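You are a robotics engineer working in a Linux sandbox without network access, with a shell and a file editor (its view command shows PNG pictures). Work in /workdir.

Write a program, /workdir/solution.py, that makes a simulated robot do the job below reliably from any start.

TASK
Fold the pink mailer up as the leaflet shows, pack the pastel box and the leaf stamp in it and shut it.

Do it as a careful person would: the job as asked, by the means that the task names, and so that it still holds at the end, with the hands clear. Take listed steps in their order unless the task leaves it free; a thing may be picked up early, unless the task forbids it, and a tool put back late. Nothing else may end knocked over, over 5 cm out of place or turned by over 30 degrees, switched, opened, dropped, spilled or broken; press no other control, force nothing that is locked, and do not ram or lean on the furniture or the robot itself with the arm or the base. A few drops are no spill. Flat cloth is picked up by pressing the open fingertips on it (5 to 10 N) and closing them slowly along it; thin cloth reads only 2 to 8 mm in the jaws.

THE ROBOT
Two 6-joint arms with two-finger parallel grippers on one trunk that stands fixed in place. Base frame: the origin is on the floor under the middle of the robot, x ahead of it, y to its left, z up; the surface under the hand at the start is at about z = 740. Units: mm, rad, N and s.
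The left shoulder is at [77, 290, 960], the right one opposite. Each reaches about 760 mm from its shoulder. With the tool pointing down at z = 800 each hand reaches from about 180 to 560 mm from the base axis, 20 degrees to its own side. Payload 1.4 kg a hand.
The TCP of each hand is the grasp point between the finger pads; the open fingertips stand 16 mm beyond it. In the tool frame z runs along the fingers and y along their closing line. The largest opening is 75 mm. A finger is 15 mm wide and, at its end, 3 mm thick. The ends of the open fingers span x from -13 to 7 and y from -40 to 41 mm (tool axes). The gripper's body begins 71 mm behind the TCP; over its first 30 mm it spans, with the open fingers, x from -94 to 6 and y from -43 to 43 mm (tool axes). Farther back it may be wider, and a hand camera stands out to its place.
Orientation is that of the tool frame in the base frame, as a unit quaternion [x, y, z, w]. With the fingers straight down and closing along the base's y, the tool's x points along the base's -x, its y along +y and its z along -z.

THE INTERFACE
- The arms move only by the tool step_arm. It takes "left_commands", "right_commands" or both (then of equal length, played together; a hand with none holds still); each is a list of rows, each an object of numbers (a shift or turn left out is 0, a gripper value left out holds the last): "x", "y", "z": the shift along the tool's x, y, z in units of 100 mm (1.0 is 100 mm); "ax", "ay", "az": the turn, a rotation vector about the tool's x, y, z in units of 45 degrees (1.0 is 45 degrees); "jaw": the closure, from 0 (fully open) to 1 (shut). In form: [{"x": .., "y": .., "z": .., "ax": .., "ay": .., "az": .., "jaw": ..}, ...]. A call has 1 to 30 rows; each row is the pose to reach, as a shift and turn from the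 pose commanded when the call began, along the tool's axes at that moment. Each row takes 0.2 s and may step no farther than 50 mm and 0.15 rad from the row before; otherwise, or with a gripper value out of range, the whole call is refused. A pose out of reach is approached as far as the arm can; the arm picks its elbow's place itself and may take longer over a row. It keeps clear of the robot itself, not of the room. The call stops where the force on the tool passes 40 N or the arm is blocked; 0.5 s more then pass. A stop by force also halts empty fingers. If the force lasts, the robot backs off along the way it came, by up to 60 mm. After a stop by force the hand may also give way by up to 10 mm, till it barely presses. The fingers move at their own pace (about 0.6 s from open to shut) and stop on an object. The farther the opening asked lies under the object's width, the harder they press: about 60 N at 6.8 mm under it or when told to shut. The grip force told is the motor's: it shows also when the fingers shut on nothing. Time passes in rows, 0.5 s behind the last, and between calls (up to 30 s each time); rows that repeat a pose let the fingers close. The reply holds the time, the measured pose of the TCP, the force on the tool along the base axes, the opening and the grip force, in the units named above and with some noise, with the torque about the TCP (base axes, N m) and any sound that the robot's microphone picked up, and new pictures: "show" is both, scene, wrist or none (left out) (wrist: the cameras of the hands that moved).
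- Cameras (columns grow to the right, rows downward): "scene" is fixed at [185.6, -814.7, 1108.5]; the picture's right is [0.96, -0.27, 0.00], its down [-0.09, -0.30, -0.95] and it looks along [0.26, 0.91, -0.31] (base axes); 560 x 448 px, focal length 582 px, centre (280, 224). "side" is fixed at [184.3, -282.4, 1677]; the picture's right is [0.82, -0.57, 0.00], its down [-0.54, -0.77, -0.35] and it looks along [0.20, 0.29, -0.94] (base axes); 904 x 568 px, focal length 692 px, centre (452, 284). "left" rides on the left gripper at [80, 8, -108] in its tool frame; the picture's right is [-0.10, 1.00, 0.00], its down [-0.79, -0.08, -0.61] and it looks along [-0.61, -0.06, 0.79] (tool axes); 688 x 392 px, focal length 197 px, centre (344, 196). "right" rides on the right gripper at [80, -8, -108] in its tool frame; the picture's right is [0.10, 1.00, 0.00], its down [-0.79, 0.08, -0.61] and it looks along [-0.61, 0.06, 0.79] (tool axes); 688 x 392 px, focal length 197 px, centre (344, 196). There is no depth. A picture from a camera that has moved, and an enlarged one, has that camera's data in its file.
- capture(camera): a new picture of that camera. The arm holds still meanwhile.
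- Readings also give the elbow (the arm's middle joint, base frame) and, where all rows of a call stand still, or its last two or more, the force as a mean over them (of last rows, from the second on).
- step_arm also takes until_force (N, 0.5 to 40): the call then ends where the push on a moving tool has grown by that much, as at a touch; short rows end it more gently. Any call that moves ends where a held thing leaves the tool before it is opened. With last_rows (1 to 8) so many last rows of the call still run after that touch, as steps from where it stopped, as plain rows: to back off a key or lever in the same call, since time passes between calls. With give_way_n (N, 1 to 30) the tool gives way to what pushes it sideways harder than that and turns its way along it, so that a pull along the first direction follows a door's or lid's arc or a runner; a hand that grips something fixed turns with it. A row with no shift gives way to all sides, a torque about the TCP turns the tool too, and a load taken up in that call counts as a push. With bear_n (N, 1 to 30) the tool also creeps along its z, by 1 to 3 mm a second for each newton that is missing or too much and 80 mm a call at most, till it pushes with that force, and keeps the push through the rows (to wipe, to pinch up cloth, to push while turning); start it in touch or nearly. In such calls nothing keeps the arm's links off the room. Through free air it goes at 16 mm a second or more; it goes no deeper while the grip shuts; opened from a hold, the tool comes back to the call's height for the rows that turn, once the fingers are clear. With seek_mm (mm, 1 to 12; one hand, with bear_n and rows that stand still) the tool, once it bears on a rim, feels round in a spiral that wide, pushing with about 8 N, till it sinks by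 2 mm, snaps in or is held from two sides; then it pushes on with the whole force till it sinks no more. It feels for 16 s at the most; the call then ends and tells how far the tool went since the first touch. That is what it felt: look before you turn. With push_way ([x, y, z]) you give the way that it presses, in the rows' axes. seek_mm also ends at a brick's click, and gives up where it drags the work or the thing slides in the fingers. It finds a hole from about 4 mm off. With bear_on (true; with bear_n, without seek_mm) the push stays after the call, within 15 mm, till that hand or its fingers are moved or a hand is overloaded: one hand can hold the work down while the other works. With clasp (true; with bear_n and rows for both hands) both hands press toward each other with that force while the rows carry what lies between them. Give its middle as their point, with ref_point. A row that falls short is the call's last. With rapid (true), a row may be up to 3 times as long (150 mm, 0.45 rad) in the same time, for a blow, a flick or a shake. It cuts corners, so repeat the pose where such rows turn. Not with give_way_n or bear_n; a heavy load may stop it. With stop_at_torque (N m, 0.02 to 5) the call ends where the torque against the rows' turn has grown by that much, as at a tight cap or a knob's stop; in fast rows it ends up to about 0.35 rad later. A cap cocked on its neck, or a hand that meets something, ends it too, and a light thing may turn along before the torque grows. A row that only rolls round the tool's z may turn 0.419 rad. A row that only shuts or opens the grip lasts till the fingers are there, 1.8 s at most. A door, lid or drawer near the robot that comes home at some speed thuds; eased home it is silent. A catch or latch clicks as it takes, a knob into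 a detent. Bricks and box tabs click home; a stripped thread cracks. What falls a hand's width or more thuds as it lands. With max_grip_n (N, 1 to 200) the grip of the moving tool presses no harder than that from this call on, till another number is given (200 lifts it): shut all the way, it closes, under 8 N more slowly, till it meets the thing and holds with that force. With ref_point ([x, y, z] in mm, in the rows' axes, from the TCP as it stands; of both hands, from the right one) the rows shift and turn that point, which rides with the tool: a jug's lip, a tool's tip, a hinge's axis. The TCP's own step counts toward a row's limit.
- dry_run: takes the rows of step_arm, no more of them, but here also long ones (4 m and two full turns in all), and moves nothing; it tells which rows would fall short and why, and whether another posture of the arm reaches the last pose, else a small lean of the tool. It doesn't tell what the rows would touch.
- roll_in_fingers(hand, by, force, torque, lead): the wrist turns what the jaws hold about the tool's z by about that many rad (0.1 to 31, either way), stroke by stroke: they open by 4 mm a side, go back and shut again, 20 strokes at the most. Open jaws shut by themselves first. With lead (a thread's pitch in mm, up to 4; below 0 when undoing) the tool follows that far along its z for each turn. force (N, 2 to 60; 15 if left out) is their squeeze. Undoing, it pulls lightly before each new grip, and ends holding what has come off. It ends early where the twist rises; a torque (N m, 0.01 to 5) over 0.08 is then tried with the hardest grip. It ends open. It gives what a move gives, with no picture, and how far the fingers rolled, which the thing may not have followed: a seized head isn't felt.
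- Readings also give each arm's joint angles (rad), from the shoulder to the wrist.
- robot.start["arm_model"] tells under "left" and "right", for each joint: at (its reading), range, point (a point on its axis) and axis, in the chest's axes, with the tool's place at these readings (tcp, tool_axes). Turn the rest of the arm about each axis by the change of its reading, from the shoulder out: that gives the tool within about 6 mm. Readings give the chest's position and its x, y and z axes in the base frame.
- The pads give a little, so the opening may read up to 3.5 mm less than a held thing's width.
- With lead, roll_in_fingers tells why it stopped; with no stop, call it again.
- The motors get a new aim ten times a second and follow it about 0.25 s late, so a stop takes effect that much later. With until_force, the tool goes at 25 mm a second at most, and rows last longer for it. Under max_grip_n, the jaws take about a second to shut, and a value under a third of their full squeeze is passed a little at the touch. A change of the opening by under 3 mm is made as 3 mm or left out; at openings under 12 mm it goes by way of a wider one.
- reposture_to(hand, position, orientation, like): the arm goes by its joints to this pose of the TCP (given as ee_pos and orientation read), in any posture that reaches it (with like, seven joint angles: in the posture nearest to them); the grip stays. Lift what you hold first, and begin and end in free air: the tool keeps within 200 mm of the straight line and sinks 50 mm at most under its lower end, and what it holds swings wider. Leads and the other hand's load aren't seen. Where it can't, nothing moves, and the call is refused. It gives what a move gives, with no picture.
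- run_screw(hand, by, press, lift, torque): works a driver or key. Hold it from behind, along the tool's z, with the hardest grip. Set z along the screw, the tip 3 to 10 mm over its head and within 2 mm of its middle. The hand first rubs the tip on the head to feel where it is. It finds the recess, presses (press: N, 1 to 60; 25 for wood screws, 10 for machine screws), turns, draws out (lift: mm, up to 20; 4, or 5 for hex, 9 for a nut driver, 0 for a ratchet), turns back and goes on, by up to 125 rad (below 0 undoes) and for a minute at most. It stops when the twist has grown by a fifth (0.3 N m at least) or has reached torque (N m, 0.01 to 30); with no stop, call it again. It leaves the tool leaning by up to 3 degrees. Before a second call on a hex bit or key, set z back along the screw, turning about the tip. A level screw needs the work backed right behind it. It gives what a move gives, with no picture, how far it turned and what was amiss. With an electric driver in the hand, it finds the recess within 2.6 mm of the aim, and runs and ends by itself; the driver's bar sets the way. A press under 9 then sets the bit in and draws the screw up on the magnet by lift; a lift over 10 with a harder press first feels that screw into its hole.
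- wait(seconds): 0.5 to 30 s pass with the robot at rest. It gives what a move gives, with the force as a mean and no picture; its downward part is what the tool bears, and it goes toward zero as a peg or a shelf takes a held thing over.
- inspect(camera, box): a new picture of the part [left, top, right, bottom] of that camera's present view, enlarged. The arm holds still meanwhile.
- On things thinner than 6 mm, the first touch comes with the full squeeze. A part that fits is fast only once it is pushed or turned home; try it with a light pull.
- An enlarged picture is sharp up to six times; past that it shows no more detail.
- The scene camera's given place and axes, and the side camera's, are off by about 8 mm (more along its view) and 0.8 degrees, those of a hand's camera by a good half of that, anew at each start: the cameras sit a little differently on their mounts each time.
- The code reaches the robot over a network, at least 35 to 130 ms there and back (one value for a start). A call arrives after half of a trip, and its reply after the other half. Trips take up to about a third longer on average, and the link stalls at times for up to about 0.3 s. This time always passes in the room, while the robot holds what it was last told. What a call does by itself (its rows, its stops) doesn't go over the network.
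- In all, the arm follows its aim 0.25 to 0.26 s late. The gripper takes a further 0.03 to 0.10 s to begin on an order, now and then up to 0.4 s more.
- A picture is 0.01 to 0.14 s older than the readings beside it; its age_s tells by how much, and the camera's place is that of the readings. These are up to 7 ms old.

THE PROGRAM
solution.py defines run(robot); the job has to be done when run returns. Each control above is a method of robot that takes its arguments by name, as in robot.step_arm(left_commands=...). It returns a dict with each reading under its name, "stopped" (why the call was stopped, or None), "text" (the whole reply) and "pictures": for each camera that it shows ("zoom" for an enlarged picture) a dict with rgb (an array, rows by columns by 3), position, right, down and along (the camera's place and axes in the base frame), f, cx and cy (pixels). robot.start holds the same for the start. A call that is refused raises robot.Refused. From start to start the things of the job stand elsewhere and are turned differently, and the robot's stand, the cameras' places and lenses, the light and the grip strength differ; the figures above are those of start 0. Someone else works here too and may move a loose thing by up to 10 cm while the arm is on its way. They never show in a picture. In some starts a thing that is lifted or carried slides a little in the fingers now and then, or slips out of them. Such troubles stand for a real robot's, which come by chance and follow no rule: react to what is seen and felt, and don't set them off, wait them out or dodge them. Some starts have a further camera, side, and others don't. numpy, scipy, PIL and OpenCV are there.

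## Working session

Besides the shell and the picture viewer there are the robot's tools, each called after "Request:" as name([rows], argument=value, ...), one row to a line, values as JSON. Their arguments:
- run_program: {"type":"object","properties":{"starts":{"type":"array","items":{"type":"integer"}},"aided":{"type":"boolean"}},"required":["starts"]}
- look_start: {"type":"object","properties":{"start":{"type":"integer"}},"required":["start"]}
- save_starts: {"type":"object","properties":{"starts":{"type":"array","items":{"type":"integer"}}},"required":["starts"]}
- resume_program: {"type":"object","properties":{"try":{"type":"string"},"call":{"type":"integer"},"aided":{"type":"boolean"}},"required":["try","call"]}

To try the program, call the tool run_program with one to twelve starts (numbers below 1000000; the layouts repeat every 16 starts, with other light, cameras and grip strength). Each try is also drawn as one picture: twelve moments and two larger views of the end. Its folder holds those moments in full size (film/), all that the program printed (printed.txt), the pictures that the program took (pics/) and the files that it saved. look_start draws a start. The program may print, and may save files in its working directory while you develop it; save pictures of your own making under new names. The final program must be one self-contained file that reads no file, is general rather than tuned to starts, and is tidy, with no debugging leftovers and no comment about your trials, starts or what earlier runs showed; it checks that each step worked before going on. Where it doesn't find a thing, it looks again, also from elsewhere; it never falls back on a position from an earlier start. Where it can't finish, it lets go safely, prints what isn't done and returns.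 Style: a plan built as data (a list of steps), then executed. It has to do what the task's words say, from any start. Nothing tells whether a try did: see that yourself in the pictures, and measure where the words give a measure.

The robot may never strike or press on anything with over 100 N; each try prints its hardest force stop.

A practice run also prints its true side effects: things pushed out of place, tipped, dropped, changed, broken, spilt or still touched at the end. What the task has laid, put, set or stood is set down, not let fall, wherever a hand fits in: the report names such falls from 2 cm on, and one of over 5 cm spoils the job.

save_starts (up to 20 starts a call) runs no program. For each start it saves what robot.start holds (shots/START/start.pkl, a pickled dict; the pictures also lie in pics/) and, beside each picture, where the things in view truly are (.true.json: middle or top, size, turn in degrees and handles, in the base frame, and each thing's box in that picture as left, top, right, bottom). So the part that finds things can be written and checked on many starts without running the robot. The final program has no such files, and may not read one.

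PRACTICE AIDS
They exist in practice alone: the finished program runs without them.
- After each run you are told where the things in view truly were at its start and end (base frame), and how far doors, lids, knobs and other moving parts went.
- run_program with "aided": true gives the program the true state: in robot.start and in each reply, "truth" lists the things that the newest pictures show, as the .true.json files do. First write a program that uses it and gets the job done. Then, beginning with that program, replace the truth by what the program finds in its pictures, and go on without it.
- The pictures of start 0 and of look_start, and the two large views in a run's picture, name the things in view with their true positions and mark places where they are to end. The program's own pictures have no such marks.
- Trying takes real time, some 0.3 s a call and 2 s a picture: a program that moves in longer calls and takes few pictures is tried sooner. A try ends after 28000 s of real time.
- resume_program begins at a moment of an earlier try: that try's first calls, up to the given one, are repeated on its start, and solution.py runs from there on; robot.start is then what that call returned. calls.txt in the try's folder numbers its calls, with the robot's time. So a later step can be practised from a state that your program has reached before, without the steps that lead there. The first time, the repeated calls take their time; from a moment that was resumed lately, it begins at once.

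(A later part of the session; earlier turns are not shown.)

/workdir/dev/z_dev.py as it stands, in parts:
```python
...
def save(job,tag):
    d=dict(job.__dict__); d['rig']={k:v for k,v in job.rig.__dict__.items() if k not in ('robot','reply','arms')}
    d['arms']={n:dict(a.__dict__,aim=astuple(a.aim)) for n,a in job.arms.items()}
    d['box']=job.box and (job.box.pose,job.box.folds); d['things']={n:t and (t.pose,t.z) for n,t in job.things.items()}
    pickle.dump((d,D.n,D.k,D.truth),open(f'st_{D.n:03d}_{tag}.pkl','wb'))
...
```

```bash
cd /workdir; cat runs/106_start290/printed.txt; sed -n 205,245p runs/106_start290/calls.txt | cut -c1-220; ls runs/106_start290; cat build.py; cat dev/z_dev.py | head -140
```

```text
Stopped: the mailer is not to be made out. Not done: raise the back wall; set the back wall upright; set the front wall upright; fold the right ears in; fold the left ears in; square the front and back walls; roll the left side wall over its ears; roll the right side wall over its ears; fold the left wing; fold the right wing; fold the tuck flap; pack the pastel box; pack the leaf stamp; shut the lid.
205 372.9 s step_arm
206 374.5 s step_arm
207 380.7 s step_arm
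208 384.7 s step_arm
209 384.8 s capture
210 384.9 s capture
211 385.0 s capture
212 391.2 s step_arm
213 394.5 s step_arm
214 397.3 s step_arm
215 398.9 s step_arm
216 404.7 s step_arm
217 406.7 s step_arm
218 406.8 s capture
219 406.9 s capture
220 407.0 s capture
221 414.1 s step_arm
222 417.2 s step_arm
223 422.6 s step_arm
224 427.4 s step_arm
225 435.0 s wait
226 437.4 s step_arm
227 442.5 s step_arm
228 446.1 s step_arm
229 451.6 s step_arm
230 454.6 s step_arm
231 457.8 s step_arm
232 459.5 s step_arm
233 465.9 s step_arm
234 466.0 s capture
235 466.1 s capture
236 466.2 s capture
237 467.7 s capture
238 467.8 s capture
239 467.9 s capture
240 471.9 s step_arm
241 474.1 s step_arm
242 474.2 s capture
243 474.3 s capture
244 474.4 s capture
245 477.5 s step_arm
calls.txt
film
film.png
pics
printed.txt
solution.py
#!/usr/bin/env python3
"""build.py final | build.py STOP [state.pkl|-] [extra.py]"""
import sys,glob,base64,zlib
src=''.join(open(f).read() for f in sorted(glob.glob('/workdir/dev/[a-y]_*.py')))
if sys.argv[1]!='final':
    blob=repr(base64.b64encode(zlib.compress(open(sys.argv[2],'rb').read())).decode()) if len(sys.argv)>2 and sys.argv[2]!='-' else 'None'
    src+=open('/workdir/dev/z_dev.py').read()+f'\nSTOP={sys.argv[1]}\nRESUME={blob}\n'+(open(sys.argv[3]).read() if len(sys.argv)>3 else '')
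open('/workdir/solution.py','w').write(src)
compile(src,'s','exec')


# ======== development harness ========
import pickle, time, os, sys, traceback, base64, zlib, io
from PIL import Image
np.set_printoptions(precision=1, suppress=True, linewidth=220)
LOG = open("log.txt", "w")
class D: n=0; truth={}; seen={}; job=None; k=0; off=None; last=None; things={}; pics=[]
T0=time.time()
def log(*w): print(f'[{D.n}]'+(f'{time.time()-T0:.0f}s' if w[0]=='STEP' else ''), *[round(x, 2) if isinstance(x, float) else x for x in w], file=LOG, flush=True)
def ints(x): return ','.join(f'{v:.0f}' for v in x).replace('-0','0')
def short(n): return {'front':'F','back':'B','lid':'L','tuck':'T'}.get(n) or n[0]+{'front ear':'fe','back ear':'be','outer wall':'o','wall top':'t','inner wall':'i','wing':'w'}[n.split(' ',1)[1]]
def absorb(r):
    for t in r.get('truth') or []:
        n=t['name']
        if 'now' in t and n.startswith('pink mailer '): D.truth[n[12:].replace('lid wing','wing').replace(' flap','').replace('front wall','front').replace('back wall','back')]=t['now']
        elif n=='pink mailer': D.truth['M']=vec(*t['centre'][:2],(t['yaw']+180)%180-90,t['tilt'])
        elif n in SIZES: D.truth[n]=vec(*t['centre'],t['yaw']%180,t.get('tilt',0))
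def changes():
    out=[]
    for k,v in D.truth.items():
        if isinstance(v,np.ndarray):
            if np.abs(v-D.seen.get(k,0)).max()>1.5: out.insert(0,k[0].upper()+ints(v)); D.seen[k]=v
        elif abs(v-D.seen.get(k,0))>1.5: out.append(f'{short(k)}={v:.0f}'); D.seen[k]=v
    return ' '.join(out)
def felt(self):
    give = np.array([strain(self.side, self.q, self.aim.point(), e) for e in np.eye(3)]).T
    return self.aim.push + np.linalg.lstsq(give / FRICTION[:, None], (self.lag() + self.trim) / FRICTION, rcond=None)[0]
Arm.felt=felt
_call=Rig.call
def call(self, control, **a):
    D.n+=1
    try: r=_call(self,control,**a)
    except Trouble as e: log('REFUSED',e); raise
    absorb(r)
    odd=[l for l in r.get('text','').split('\n') if not l.startswith(('t:','left_','right_','chest','truth')) and 'joints allow' not in l]
    odd=[l for l in odd if not l.startswith('stops so far')]
    if odd and control in ('step_arm','reposture_to','wait'): log('TEXT',' / '.join(odd)[:400])
    return r
Rig.call=call
_move=Rig.move
def move(self,paths,*a,**k):
    f=sys._getframe(1)
    if f.f_code.co_name=='go': f=f.f_back
    try: return _move(self,paths,*a,**k)
    finally:
        b=D.job.box or Mailer((0,0,0)); w=[]
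        for n in (SIDE if f.f_code.co_name in BOTH else paths):
            a=self.arms[n]; p,R=a.tip(); w+=['|',n[0].upper(),ints(b.local(p+R[:,1]*a.aim.finger*a.width/2)),'m',ints(self.miss(n)@b.axes),'f',ints(a.felt()@b.axes)]+([f'w{a.width:.1f}'] if a.width>0.5 else [])+([f'F{np.linalg.norm(a.force):.0f}'] if np.linalg.norm(a.force)>17 else [])
        c=changes()
        if c or f.f_code.co_name not in ('park','survey','stand_aside'): log(' ',f.f_code.co_name,f.f_lineno-f.f_code.co_firstlineno,c,*w)
        for cam in SNAP.get(f.f_code.co_name,()): snap(D.job,f.f_code.co_name+str(f.f_lineno-f.f_code.co_firstlineno)+cam[0],cam)
SNAP={}; BOTH=set(); FIRST=0
Rig.move=move
def plain(p):
    b=io.BytesIO(); Image.fromarray(p.rgb).save(b,'PNG')
    return dict(png=b.getvalue(),position=p.p,right=p.R[:,0],down=p.R[:,1],along=p.R[:,2],f=p.f,cx=p.c[0]+.5,cy=p.c[1]+.5,camera=p.camera,cast=D.job.casts[p.camera])
_fit=fit_mailer
def fit_mailer(pictures,box,choices,reach):
    t=time.time(); r=_fit(pictures,box,choices,reach); T=D.truth
    pickle.dump(dict(pics=[plain(p) for p in pictures],box=(box.pose,box.folds),choices=choices,reach=reach,truth=dict(T),got=r and (r.pose,r.folds)),open(f'look_{D.n:03d}.pkl','wb'))
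    if r is None: log('LOOK failed',reach); return r
    if 'M' in T: log('LOOK',ints(r.pose),'err',np.round(r.pose-T['M'][:3],1),*[f'{short(k)}={T[k]:.0f}{v-T[k]:+.0f}' for k,v in r.folds.items() if k in T and (abs(v-T[k])>3 or any(k in c[0] for c in choices))],f'{time.time()-t:.0f}s')
    else: log('LOOK',ints(r.pose),*[f'{short(k)}={v:.0f}' for k,v in r.folds.items() if any(k in c[0] for c in choices)])
    return r
_glance=Job.glance
def glance(self,name,states):
    pic=self.picture; got=[]
    self.picture=lambda c:got.append(pic(c)) or got[-1]
    try: r=_glance(self,name,states)
    finally: del self.picture
    pickle.dump(dict(pics=[plain(p) for p in got],box=(self.box.pose,self.box.folds),choices=[states],reach=0,truth=dict(D.truth)),open(f'glance_{D.n:03d}.pkl','wb'))
    log('GLANCE',*[f'{short(k)}={v:.0f} true {D.truth.get(k,0):.0f}' for k,v in r.items()]); return r
Job.glance=glance
_find=find_thing
_print=find_by_print
def find_by_print(picture,near,face):
    r=_print(picture,near,face); T=D.truth.get(near.name)
    pickle.dump(dict(pics=[plain(picture)],name=near.name,z=near.z,near=near.pose,face=face,truth=T,got=r and r.pose),open(f'print_{D.n:03d}{near.name[0]}.pkl','wb'))
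    log('FIND in',near.name,r and ints(r.pose),*(['err',np.round(r.pose[:2]-T[:2],1),round((r.pose[2]-T[3]+90)%180-90,1)] if r and T is not None else []))
    return r
def find_thing(name,pictures,near=None,reach=0.0):
    z=TABLE; r=_find(name,pictures,near,reach); T=D.truth.get(name)
    pickle.dump(dict(pics=[plain(p) for p in pictures],name=name,z=z,near=near,reach=reach,truth=T,got=r and r.pose),open(f'find_{D.n:03d}{name[0]}.pkl','wb'))
    log('FIND',name,r and ints(r.pose),*(['err',np.round(r.pose[:2]-T[:2],1),round((r.pose[2]-T[3]+90)%180-90,1)] if r and T is not None else []))
    return r
_arms=fit_arms
def fit_arms(arms,pose,views,rays,touches):
    r=_arms(arms,pose,views,rays,touches); log('CAL',r[0],'rays',len(rays),'views',len(views),'misfit',np.percentile(r[1],[50,85,100])); return r
def save(job,tag):
    d=dict(job.__dict__); d['rig']={k:v for k,v in job.rig.__dict__.items() if k not in ('robot','reply','arms')}
    d['arms']={n:dict(a.__dict__,aim=astuple(a.aim)) for n,a in job.arms.items()}
    d['box']=job.box and (job.box.pose,job.box.folds); d['things']={n:t and (t.pose,t.z) for n,t in job.things.items()}
    pickle.dump((d,D.n,D.k,D.truth),open(f'st_{D.n:03d}_{tag}.pkl','wb'))
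def load(robot,blob):
    d,D.n,D.k,D.truth=pickle.loads(zlib.decompress(base64.b64decode(blob)))
    job=Job.__new__(Job); job.__dict__.update(d); job.rig=Rig.__new__(Rig); job.rig.__dict__.update(d['rig']); job.rig.robot=robot
    job.arms=job.rig.arms={n:Arm(n) for n in SIDE}
    for n,a in d['arms'].items(): job.arms[n].__dict__.update(a,aim=Aim(*a['aim']))
    job.box=d['box'] and Mailer(*d['box']); job.things={n:t and Thing(n,*t) for n,t in d['things'].items()}
    return job
_out=carry_out
def carry_out(job,step): return _out(job,wrapped(step))
def wrapped(step):
    def do(job):
        save(job,f'k{D.k}'); log('STEP',D.k,step.what)
        try: step.do(job)
        except Trouble as e: log('TROUBLE',e); raise
    return Step(**(step.__dict__|{'do':do}))
def snap(job,tag,camera='scene',half=170,at=(0,0,50)):
    if camera=='scene' and job.scene:
        P=job.picture('scene'); c=job.box.at(*at); x,y=P.project(c); q=half*P.f/np.linalg.norm(c-P.p); H,W=P.light.shape
        im=job.rig.call('inspect',camera='scene',box=[int(max(0,x-q)),int(max(0,y-q*H/W)),int(min(W,x+q)),int(min(H,y+q*H/W))])['pictures']['zoom']['rgb']
    elif camera in SIDE: im=job.rig.call('inspect',camera=camera,box=[204,70,484,280])['pictures']['zoom']['rgb']
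    else: im=job.picture(camera).rgb
    Image.fromarray(im).save(f's{D.n:03d}_{tag}.jpg',quality=92)
def run(robot):
    job=D.job=load(robot,RESUME) if RESUME else Job(robot)
    absorb(robot.start); changes(); t0=time.time(); D.k=FIRST or D.k
    if not hasattr(job,'flattened'): job.flattened=None
    if not hasattr(job,'set_down'): job.set_down=set()
    if not hasattr(job,'latched'): job.latched={n[:-4] for n in job.reached if n.endswith(' tab')}
    try:
        for D.k in range(D.k,min(STOP+1,len(PLAN))):
            if not carry_out(job,PLAN[D.k]): raise Trouble('not done')
        D.k+=1; save(job,f'k{D.k}'); log('END ok',f'{time.time()-t0:.0f}s')
    except Trouble as e:
        log('END FAILED',D.k,e)
        with suppress(Trouble): job.recover(); job.park()
    except Exception: log('END CRASH',traceback.format_exc()[-900:])
    log('FINAL',*[f'{short(k)}={v:.0f}' if not isinstance(v,np.ndarray) else k[0].upper()+ints(v) for k,v in D.truth.items()])
```

```bash
cd /workdir; ls runs/106_start290/film; ls runs/106_start290/pics | tail -30; cat dev/b_arm.py | sed -n 150,349p
```

```text
00_0s.png
01_26s.png
02_65s.png
03_94s.png
04_125s.png
05_156s.png
06_211s.png
07_267s.png
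08_321s.png
09_385s.png
10_468s.png
11_490s.png
249_left.json
249_left.png
250_right.json
250_right.png
251_scene.json
251_scene.png
267_left.json
267_left.png
268_right.json
268_right.png
269_scene.json
269_scene.png
270_left.json
270_left.png
271_right.json
271_right.png
272_scene.json
272_scene.png
275_left.json
275_left.png
276_right.json
276_right.png
277_scene.json
277_scene.png
280_left.json
280_left.png
281_right.json
281_right.png
282_scene.json
282_scene.png
        """How far (rad, or mm / 200) a pose is from each joint limit and from the robot's deck, both
        truly and as it is commanded."""
        q = self.joints_for(p, R)
        gaps = np.minimum(deck_gaps(self.side, p - R @ TCP_TO_TIP, R, opening),
                          deck_gaps(self.side, *forward(self.side, q + strained), opening))
        return np.r_[q - JOINT_LOW, JOINT_HIGH - q, q[2] - 0.58, gaps / 200]

    def room(self, p, R):
        return self.margins(p, R).min()

    def eased(self, aim):
        """The aim, with the tool turned as little as it takes to leave the arm room."""
        def lack(turn):
            turned = replace(aim, R=rot(turn) @ aim.R)
            return 0.03 - self.margins(turned.middle(), turned.R, aim.gap, strained)
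        turn, strained = ZERO, strain(self.side, self.joints_for(aim.middle(), aim.R), aim.point(), aim.push)
        for _ in range(14):
            now = lack(turn)
            if now.max() < 0.003:
                return replace(aim, R=rot(turn) @ aim.R)
            slopes = np.array([now - lack(turn + 0.01 * e) for e in np.eye(3)]).T[now > 0] / 0.01
            step = np.linalg.solve(slopes.T @ slopes + 0.02 * np.eye(3), slopes.T @ now[now > 0])
            turn = turn + step * min(1, 0.06 / (np.linalg.norm(step) + 1e-9))
        raise Trouble(f"the {self.name} hand cannot reach {np.round(aim.p)}")

    def read(self, reply):
        q = np.delete(np.array(reply[self.name + "_joint angles"], float), 2)
        self.q, self.width = q, reply[self.name + "_gripper_width"]
        self.force = np.array(reply[self.name + "_ft_force"], float)

    def command(self, aim):
        """The row to send for an aim: it leads each joint by its friction and by the push."""
        eased = self.eased(aim)
        q = self.joints_for(eased.middle(), eased.R)
        step = (q - self.wanted) / (0.12 * DEG)
        way = np.clip(self.way + step, -1, 1)
        self.trim *= np.exp(-np.abs(step) / 30) * (np.abs(way - self.way) < 0.5)
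        self.way, self.wanted, self.aim = way, q, aim
        return self.lead()

    def lead(self):
        aim = self.aim
        q = (self.wanted + self.way * (self.friction + PLAY) + self.droop + self.trim
             + strain(self.side, self.wanted, aim.point(), aim.push))
        p, R = forward(self.side, np.clip(q, JOINT_LOW, JOINT_HIGH))
        p[0] += max(4 - deck_gaps(self.side, p, R, aim.gap).min(), 0)
        return p, R, 0.0 if aim.shut else aim.gap

    def lag(self):
        return self.wanted + self.way * PLAY - self.q

    def learn_friction(self, ways, lags):
        """Correct the lead from how far the joints lagged after moves in free air."""
        for j in range(6):
            A = np.c_[ways[:, j], np.ones(len(ways))]
            more, bias = np.linalg.solve(A.T @ A + np.eye(2), A.T @ lags[:, j])
            self.friction[j] += more
            self.droop[j] += bias

    def correct(self, errors):
        """Take on new errors: the same joint angles now mean another pose."""
        self.errors = errors
        self.aim = Aim(*self.tip_at(self.wanted, np.zeros(6), self.errors), finger=0).after(self.aim)


class Rig:
    """Both arms and the cameras."""

    def __init__(self, robot):
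        self.robot = robot
        self.arms = {name: Arm(name) for name in SIDE}
        self.clicks = 0
        self.take(robot.start)
        for arm in self.arms.values():
            arm.aim, arm.sent = Aim(*arm.tip(), arm.width, ZERO, 0, False), forward(arm.side, arm.q)

    def call(self, control, **arguments):
        try:
            reply = getattr(self.robot, control)(**arguments)
        except self.robot.Refused as refusal:
            raise Trouble(f"{control} was refused: {refusal}")
        self.clicks += sum("click" in line for line in reply.get("text", "").splitlines() if "heard" in line)
        return reply

    def take(self, reply):
        self.reply = reply
        for arm in self.arms.values():
            arm.read(reply)
        return reply

    def place(self, name, p, R):
        """Tell an arm its commanded pose outright; rows only tell how that changes."""
        arm = self.arms[name]
        with suppress(Trouble):
            self.take(self.call("reposture_to", hand=name, position=p.tolist(),
                                orientation=Rotation.from_matrix(R).as_quat().tolist(),
                                like=np.insert(arm.q, 2, 0.0).tolist()))
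            arm.sent = p, R

    def anchor(self, name):
        """Aim at where the hand stands."""
        arm = self.arms[name]
        arm.aim = Aim(*arm.tip(), arm.width if arm.aim.shut else None, ZERO, 0).after(arm.aim)
        arm.wanted = arm.joints_for(arm.aim.middle(), arm.aim.R)
        arm.way, arm.trim = np.zeros(6), np.zeros(6)
        self.place(name, *arm.lead()[:2])

    def regain(self, why, moving=()):
        """A stop loses both hands' commanded poses. A hand that had no part in it gets its own back."""
        for name, arm in self.arms.items():
            before, arm.sent = arm.sent, forward(arm.side, arm.q)
            self.place(name, *(arm.sent if name in moving or name + " hand" in why else before))

    def move(self, paths, speed=30.0, hold=0, **options):
        """Run each hand through its aims, at `speed` mm a row. Two hands pass theirs together."""
        paths = {n: p if isinstance(p, list) else [p] for n, p in paths.items()}
        rows = {n: [] for n in paths}
        legs = max(len(p) for p in paths.values())
        for leg in range(legs):
            ends = {n: (self.arms[n].aim, (p[leg] if leg < len(p) else Aim()).after(self.arms[n].aim))
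                    for n, p in paths.items()}
            count = math.ceil(max(max(np.linalg.norm(b.middle() - a.middle()) / speed,
                                      np.linalg.norm(rotvec(a.R.T @ b.R)) / min(0.1, speed * 0.012),
                                      np.linalg.norm(b.push - a.push) / 4, 1) for a, b in ends.values()))
            shares = list(np.arange(1, count + 1) / count)
            if leg == legs - 1 and speed > 12:
                shares[-1:] = [1 - 0.45 / count, 1 - 0.15 / count, 1.0]
            for n, (a, b) in ends.items():
                rows[n] += [self.arms[n].command(a.towards(b, t)) for t in shares]
        try:
            return self.play({n: r + r[-1:] * hold for n, r in rows.items()}, **options)
        except Trouble as stop:
            aims = {n: self.arms[n].aim for n in paths}
            pressing = any(np.linalg.norm(aims[n].push) > 8 and np.linalg.norm(self.miss(n)) < 25 for n in paths)
            if not pressing or "passed its limit" not in str(stop) or "other arm" in str(stop):
                raise
        for n in paths:     # a push was stopped for its force: press again, more lightly
            self.anchor(n)
        return self.move({n: replace(aim, push=0.7 * aim.push) for n, aim in aims.items()}, 5, hold, **options)

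    def play(self, rows, **options):
        """Send commanded TCP poses, halving steps that are too long for one row."""
        k, last = 0, {n: self.arms[n].sent for n in rows}
        while k < len(next(iter(rows.values()))):
            turns = {n: rotvec(last[n][1].T @ rows[n][k][1]) for n in rows}
            if any(np.linalg.norm(rows[n][k][0] - last[n][0]) > 48
                   or np.linalg.norm(turns[n]) > 0.145 for n in rows):
                for n in rows:
                    rows[n].insert(k, ((last[n][0] + rows[n][k][0]) / 2,
                                       last[n][1] @ rot(turns[n] / 2), rows[n][k][2]))
            else:
                last, k = {n: rows[n][k] for n in rows}, k + 1
        size = math.ceil(k / math.ceil(k / 30))
        for first in range(0, k, size):
            commands = {}
            for n in rows:
                (p0, R0), part = self.arms[n].sent, rows[n][first:first + size]
                commands[n + "_commands"] = [
                    dict(zip(("x", "y", "z", "ax", "ay", "az", "jaw"),
                             map(float, (*(R0.T @ (p - p0) / 100), *(rotvec(R0.T @ R) / (45 * DEG)),
                                         np.clip(1 - opening / 75, 0, 1)))))
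                    for p, R, opening in part]
                self.arms[n].sent = part[-1][:2]
            reply = self.take(self.call("step_arm", **commands, **options))
            why = reply["stopped"] or "out of reach" in reply["text"] and "a pose is out of reach"
            if why:
                self.regain(why, rows)
                slipped = re.search(r"row (\d+).*left the tool", why)
                carrying = any(self.arms[n].aim.shut and not self.arms[n].aim.push.any() for n in rows)
                if slipped and not carrying:    # card gave way in a pinch
                    return self.play({n: r[min(first + int(slipped[1]), k - 1):] for n, r in rows.items()}, **options)
                raise Trouble(why)
        return self.reply

    def wait(self, seconds):
        why = self.take(self.call("wait", seconds=seconds))["stopped"]
        if why:
            self.regain(why)
            raise Trouble(why)

    def miss(self, name):
        arm = self.arms[name]
        return arm.tip()[0] - arm.aim.middle()

    def settle(self, *names, within=0.8):
        """In free air, take out what is left between the wanted and the measured joint angles."""
        for _ in range(4):
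            late = [self.arms[n] for n in names if np.linalg.norm(self.miss(n)) > within]
            if not late:
                return
            for arm in late:
                lag = arm.lag()
                off = np.abs(lag) > 0.07 * DEG
                back = off & (lag * arm.way < 0)
                arm.trim = np.where(back, -np.sign(lag) * 0.15 * arm.friction,
                                    arm.trim + off * np.clip(lag, -DEG, DEG))
                arm.way = np.where(back, np.sign(lag), arm.way)
            self.play({arm.name: [arm.lead()] for arm in late})
```

```bash
cd /workdir; ./build.py 4 -
```

```text
(no output)
```

Request:
run_program(starts=[290], aided=true)

```text
start 290: the program ran to its end; ended at 541 s after 255 calls; force stops 0; side effects: none; picture: runs/107_start290/film.png
truly, at the start (base frame, mm): pink mailer middle [435.0, -46.0, 741.0], turned -65.0 degrees; pastel box middle [500.0, 301.0, 749.0], turned -116.0 degrees; pink mailer inside top [439.0, -45.0, 743.0], turned -65.0 degrees; leaf stamp middle [542.0, -297.0, 749.0], turned -4.0 degrees; pink mailer left inner wall middle [358.0, 123.0, 741.0], turned to -0.0 degrees (shut 90.0, open 0.0); pink mailer left wall top middle [371.0, 93.0, 741.0], turned to -0.0 degrees (shut 90.0, open 0.0); pink mailer left outer wall middle [385.0, 62.0, 741.0], turned to -0.0 degrees (shut 90.0, open 0.0); pink mailer left front ear middle [317.0, 18.0, 741.0], turned to -0.0 degrees (shut 90.0, open 0.0); pink mailer left back ear middle [463.0, 85.0, 741.0], turned to 0.0 degrees (shut 90.0, open 0.0); pink mailer front wall middle [361.0, -80.0, 741.0], turned to 0.0 degrees (shut 90.0, open 0.0); pink mailer left lid wing middle [541.0, 111.0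, 741.0], turned to 0.0 degrees (shut 90.0, open 0.0); pink mailer back wall middle [510.0, -12.0, 741.0], turned to -0.0 degrees (shut 90.0, open 0.0); pink mailer lid middle [583.0, 21.0, 741.0], turned to -0.0 degrees (shut 90.0, open 0.0); yellow t-shirt middle [522.0, -573.0, 762.0], its own corners (two of the hem, then the upper outer ends) [[471.0, -580.0, 745.0], [490.0, -571.0, 742.0], [560.0, -630.0, 741.0], [438.0, -495.0, 741.0]], the middle of its top edge [570.0, -529.0, 742.0], 22% lying open; pink mailer right front ear middle [406.0, -178.0, 741.0], turned to -0.0 degrees (shut 90.0, open 0.0); pink mailer right outer wall middle [485.0, -155.0, 741.0], turned to -0.0 degrees (shut 90.0, open 0.0)
truly, at the end (base frame, mm): pink mailer middle [352.0, -1.0, 742.0], turned -92.0 degrees; pastel box middle [490.0, 360.0, 749.0], turned -1.0 degrees; pink mailer inside top [356.0, -2.0, 743.0], turned -92.0 degrees; leaf stamp middle [542.0, -297.0, 749.0], turned -4.0 degrees; pink mailer right lid wing middle [403.0, -103.0, 852.0], turned to 0.3 degrees (shut 90.0, open 0.0); pink mailer left lid wing middle [411.0, 95.0, 852.0], turned to 1.1 degrees (shut 90.0, open 0.0); pink mailer right inner wall middle [345.0, -187.0, 742.0], turned to -0.0 degrees (shut 90.0, open 0.0); pink mailer left inner wall middle [360.0, 184.0, 742.0], turned to -0.0 degrees (shut 90.0, open 0.0); pink mailer left front ear middle [294.0, 109.0, 768.0], turned to -1.2 degrees (shut 90.0, open 0.0); pink mailer right wall top middle [346.0, -154.0, 742.0], turned to 0.2 degrees (shut 90.0, open 0.0); pink mailer left wall top middle [359.0, 151.0, 742.0], turned to 1.3 degrees (shut 90.0, open 0.0); pink mailer right front ear middle [285.0, -106.0, 768.0], turned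 to 0.5 degrees (shut 90.0, open 0.0); pink mailer left outer wall middle [357.0, 118.0, 742.0], turned to -0.0 degrees (shut 90.0, open 0.0); pink mailer right outer wall middle [347.0, -120.0, 742.0], turned to 0.0 degrees (shut 90.0, open 0.0); pink mailer right back ear middle [405.0, -111.0, 770.0], turned to -12.0 degrees (shut 90.0, open 0.0); pink mailer left back ear middle [414.0, 103.0, 770.0], turned to -12.5 degrees (shut 90.0, open 0.0)
truly, parts that move: pink mailer left inner wall turns from 90 (shut) to 0 (open) degrees: -0 at the start, -0 to -0 on the way, -0 at the end; pink mailer left wall top turns from 90 (shut) to 0 (open) degrees: -0 at the start, -0 to 1.4 on the way, 1.3 at the end; pink mailer left outer wall turns from 90 (shut) to 0 (open) degrees: -0 at the start, -0.2 to 2.5 on the way, -0 at the end; pink mailer left front ear turns from 90 (shut) to 0 (open) degrees: -0 at the start, -2.9 to 0.4 on the way, -1.2 at the end; pink mailer left back ear turns from 90 (shut) to 0 (open) degrees: 0 at the start, -28 to 2.3 on the way, -12.5 at the end; pink mailer front wall turns from 90 (shut) to 0 (open) degrees: 0 at the start, 0 to 125.8 on the way, 67.5 at the end; pink mailer left lid wing turns from 90 (shut) to 0 (open) degrees: 0 at the start, 0 to 1.9 on the way, 1.1 at the end; pink mailer back wall turns from 90 (shut) to 0 (open) degrees: -0 at the start, -0.2 to 148.5 on the way, 87.4 at the end
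```

```bash
cd /workdir; cp old/final_106.py solution.py; grep -n -A40 "STEP.* 3 raise" runs/107_start290/log.txt | cut -c1-200 | head -60; ls runs/107_start290/*.pkl
```

```text
89:[227]363s STEP 3 raise the back wall
90-[228]   grip_front 7  | L -62,52,8 m -2,2,0 f 0,-1,-1 w43.9
91-[229]   grip_front 8 F=90 | L -53,50,8 m -2,0,0 f 0,0,-1 w2.1
92-[230]   raise_back 4  | R 74,-53,5 m 0,-3,-1 f 0,0,-14 F20
93-[231]   raise_back 11 M403,-3,-4,90 F=18 B=90 | L 58,50,108 m -26,0,9 f 4,-1,-1 w2.1
94-[233]   raise_back 13 M376,-2,-4,60 F=38 B=60 | L 4,52,96 m -5,2,0 f 1,-1,-1 w2.1
95-[234]   raise_back 14 M379,-2,-3,59 B=58 | R 90,-229,120 m 0,1,0 f 0,-1,0
96-[235]   raise_back 15 M351,-1,-2,0 F=90 B=44 | L -51,52,6 m 1,2,-2 f 0,0,-6 w2.1
97-[236]   raise_back 17 M353,-1,-3,6 F=123 | L -44,51,16 m 3,1,10 f 1,-1,-7 w2.2
98-[237]   raise_back 18 M353,-1,-2,0 F=69 | L -52,52,8 m 2,2,0 f -1,0,-8 w2.1
99-[239]   let_go 4 F=68 | L -48,51,11 m 6,1,3 f -1,0,-1 w24.0
100-[243] LOOK 352,4,-2 err [0.4 4.8 0.4] F=68-1 B=44-1 1s
101-[243]422s STEP 4 set the back wall upright
102-[244]   hold_strip 3  | L -8,144,2 m -3,3,-4 f 0,0,-21 w68.0 F24
103-[245]   set_back 15  | R 179,-45,90 m -1,0,-1 f -1,0,0
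104-[246]   set_back 16 lbe=-2 B=136 rbe=-2 | R 16,-44,43 m -10,1,5 f -2,0,-5
105-[247]   set_back 17 lbe=-9 B=142 rbe=-8 | R 10,-46,37 m -8,-1,7 f -3,2,-18
106-[249]   set_back 19 lbe=-12 B=148 rbe=-12 | R 76,-176,41 m 0,-1,-1 f 0,0,0
107-[250]   park 11 B=87 | R -19,-200,132 m 0,0,2 f 0,0,-1
108-[251]   let_go 7  | L -9,141,15 m -4,0,1 f 0,0,-1 w68.0
109-[255] LOOK 352,4,-2 err [0.5 5.  0.3] B=87+0 L=2-1 lbe=-12-0 rbe=-12-1 3s
110-[255] END ok 465s
111-[255] FINAL M352,-1,-2,0 P490,360,749,179,0 L542,-297,749,176,0 li=-0 lt=1 lo=-0 lfe=-1 lbe=-12 F=68 lw=1 B=87 L=2 rfe=0 ro=0 ri=-0 rt=0 T=0 rbe=-12 rw=0
runs/107_start290/find_061l.pkl
runs/107_start290/find_061p.pkl
runs/107_start290/find_067p.pkl
runs/107_start290/find_087p.pkl
runs/107_start290/find_172l.pkl
runs/107_start290/find_172p.pkl
runs/107_start290/look_061.pkl
runs/107_start290/look_064.pkl
runs/107_start290/look_091.pkl
runs/107_start290/look_101.pkl
runs/107_start290/look_111.pkl
runs/107_start290/look_172.pkl
runs/107_start290/look_175.pkl
runs/107_start290/look_189.pkl
runs/107_start290/look_218.pkl
runs/107_start290/look_227.pkl
runs/107_start290/look_243.pkl
runs/107_start290/look_255.pkl
runs/107_start290/print_081p.pkl
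runs/107_start290/st_000_k0.pkl
runs/107_start290/st_064_k1.pkl
runs/107_start290/st_091_k1.pkl
runs/107_start290/st_101_k1.pkl
runs/107_start290/st_111_k1.pkl
runs/107_start290/st_175_k2.pkl
runs/107_start290/st_189_k2.pkl
runs/107_start290/st_218_k3.pkl
runs/107_start290/st_227_k3.pkl
runs/107_start290/st_243_k4.pkl
runs/107_start290/st_255_k5.pkl
```

```bash
cd /workdir; python3 -c "
from PIL import Image
ims=[Image.open('runs/106_start290/'+f).convert('RGB') for f in ('film/09_385s.png','film/10_468s.png','pics/251_scene.png','pics/269_scene.png')]
print([i.size for i in ims])
ims=[i.resize((640,int(640*i.size[1]/i.size[0]))) for i in ims]
H=max(i.size[1] for i in ims)
o=Image.new('RGB',(1280,2*H))
for k,i in enumerate(ims): o.paste(i,((k%2)*640,(k//2)*H))
o.save('/tmp/v.png')"
```

```text
[(640, 400), (640, 400), (560, 448), (560, 448)]
```

View /tmp/v.png

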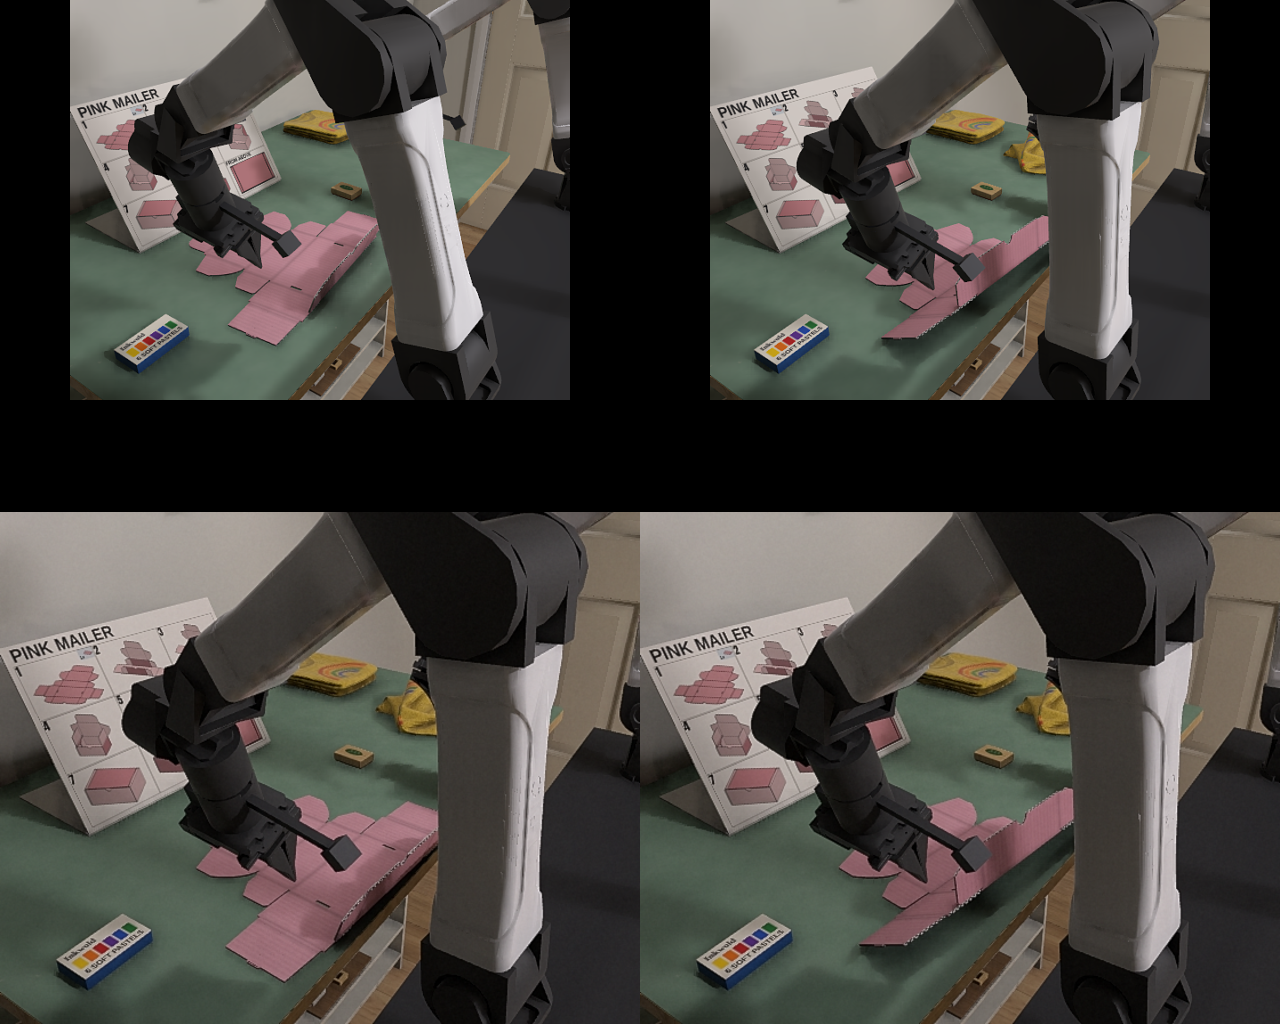

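```bash
cd /workdir; cat tools/ed.py; grep -n "folds" dev/c_pic.py dev/d_flat.py dev/f_things.py dev/i_carry.py | cut -c1-170; grep -n "def table_of" -A5 dev/*.py; grep -n "def has_room" -A12 dev/i_carry.py; cat runs/106_start290/pics/267_left.json; grep -n "class Picture" -A25 dev/c_pic.py
```

```text
import glob
def rep(old,new,count=1):
    hits=[f for f in sorted(glob.glob('/workdir/dev/*.py'))+['/workdir/tools/dry.py'] if old in open(f).read()]
    assert len(hits)==1,(hits,old[:60])
    s=open(hits[0]).read(); assert count==0 or s.count(old)==count,(s.count(old),old[:60])
    open(hits[0],'w').write(s.replace(old,new))
def cut(start,end,new):
    hits=[f for f in sorted(glob.glob('/workdir/dev/*.py')) if start in open(f).read()]
    assert len(hits)==1,(hits,start)
    s=open(hits[0]).read(); i=s.index(start); j=s.index(end,i+1) if end else len(s)
    open(hits[0],'w').write(s[:i]+new+s[j:])
dev/i_carry.py:21:    folds = job.box.folds
dev/i_carry.py:22:    return places[3 if len(job.latched) == 2 else 2 if folds["back"] > 70 else 1 if folds["front"] > 45 else 0:]
dev/i_carry.py:27:    if job.box.folds["back"] > 70:
dev/a_geom.py:67:def table_of(keys, *columns):
dev/a_geom.py-68-    """A function that reads each column at a key, in between its rows too."""
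dev/a_geom.py-69-    return lambda key: [float(np.interp(key, keys, column)) for column in columns]
dev/a_geom.py-70-
dev/a_geom.py-71-
dev/a_geom.py-72-class Trouble(Exception):
185:def has_room(job):
186-    return all(thing and not badly_placed(job, thing) for thing in job.things.values())
187-
188-
189-def packing_place(box, what, beside=0):
190-    """The things are stacked in the middle of the mailer, the larger one first."""
191-    under = sum(size[2] for size in list(SIZES.values())[:list(SIZES).index(what)])
192-    return Thing(what, (*box.at(0, beside, 0)[:2], box.pose[2] + 90), TABLE + CARD + under)
193-
194-
195-def pack(job, what):
196-    """While one hand holds the mailer, the other brings a thing over its front corner, in between
197-    the wings, and sets it down. One that lies badly in there is only set right."""
{"position": [236.9, 254.2, 970.7], "right": [0.0759, 0.9083, -0.4114], "down": [0.7136, 0.2386, 0.6586], "along": [0.6965, -0.3435, -0.6301], "f": 197.4, "cx": 344.0, "cy": 196.0, "age_s": 0.043}29:class Picture:
30-    """A picture with its camera's pose, masks of what is pink card and green top, and a map of the
31-    thin pale lines that are the card's cut edges."""
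32-
33-    def __init__(self, data, cast, camera):
34-        self.camera, self.rgb, self.joints = camera, data["rgb"], None
35-        self.p = np.array(data["position"], float)
36-        U, _, V = np.linalg.svd(np.array([data["right"], data["down"], data["along"]], float).T)
37-        self.R, self.f, self.c = U @ V, data["f"], vec(data["cx"], data["cy"]) - 0.5
38-        self.smooth = cv2.GaussianBlur(self.rgb.astype(np.float32), (0, 0), 0.7)
39-        self.smooth *= np.exp(-vec(cast[0], 0, cast[1])).astype(np.float32)
40-        self.ab, self.light = chroma(self.smooth), self.smooth.max(-1)
41-        a, b = self.ab[..., 0], self.ab[..., 1]
42-        self.pink = (a > 0.2) & (a < 0.8) & (np.abs(b) < 0.14) & (self.light > 35)
43-        self.green = (a < -0.02) & (a > -0.3) & (b < -0.09) & (b > -0.35) & (self.light > 20)
44-        self.ground = self.pink | self.green
45-        self.near_card = cv2.dilate(self.pink.astype(np.float32), np.ones((7, 7))) * (self.light > 45)
46-        dip = cv2.morphologyEx(np.hypot(a, b), cv2.MORPH_BLACKHAT, np.ones((5, 5)))
47-        self.pale = cv2.GaussianBlur(np.clip(dip / 0.12 - 0.3, 0, 1.5) * self.near_card, (0, 0), 1.0)
48-
49-    def project(self, X, p=None, R=None):
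50-        Y = (X - (self.p if p is None else p)) @ (self.R if R is None else R)
51-        return self.c + self.f * Y[..., :2] / np.maximum(Y[..., 2:], 1)
52-
53-    def from_above(self, image, corner, size, step, z):
54-        """`image` laid on the plane at height z: rows go along x and columns along y."""
```

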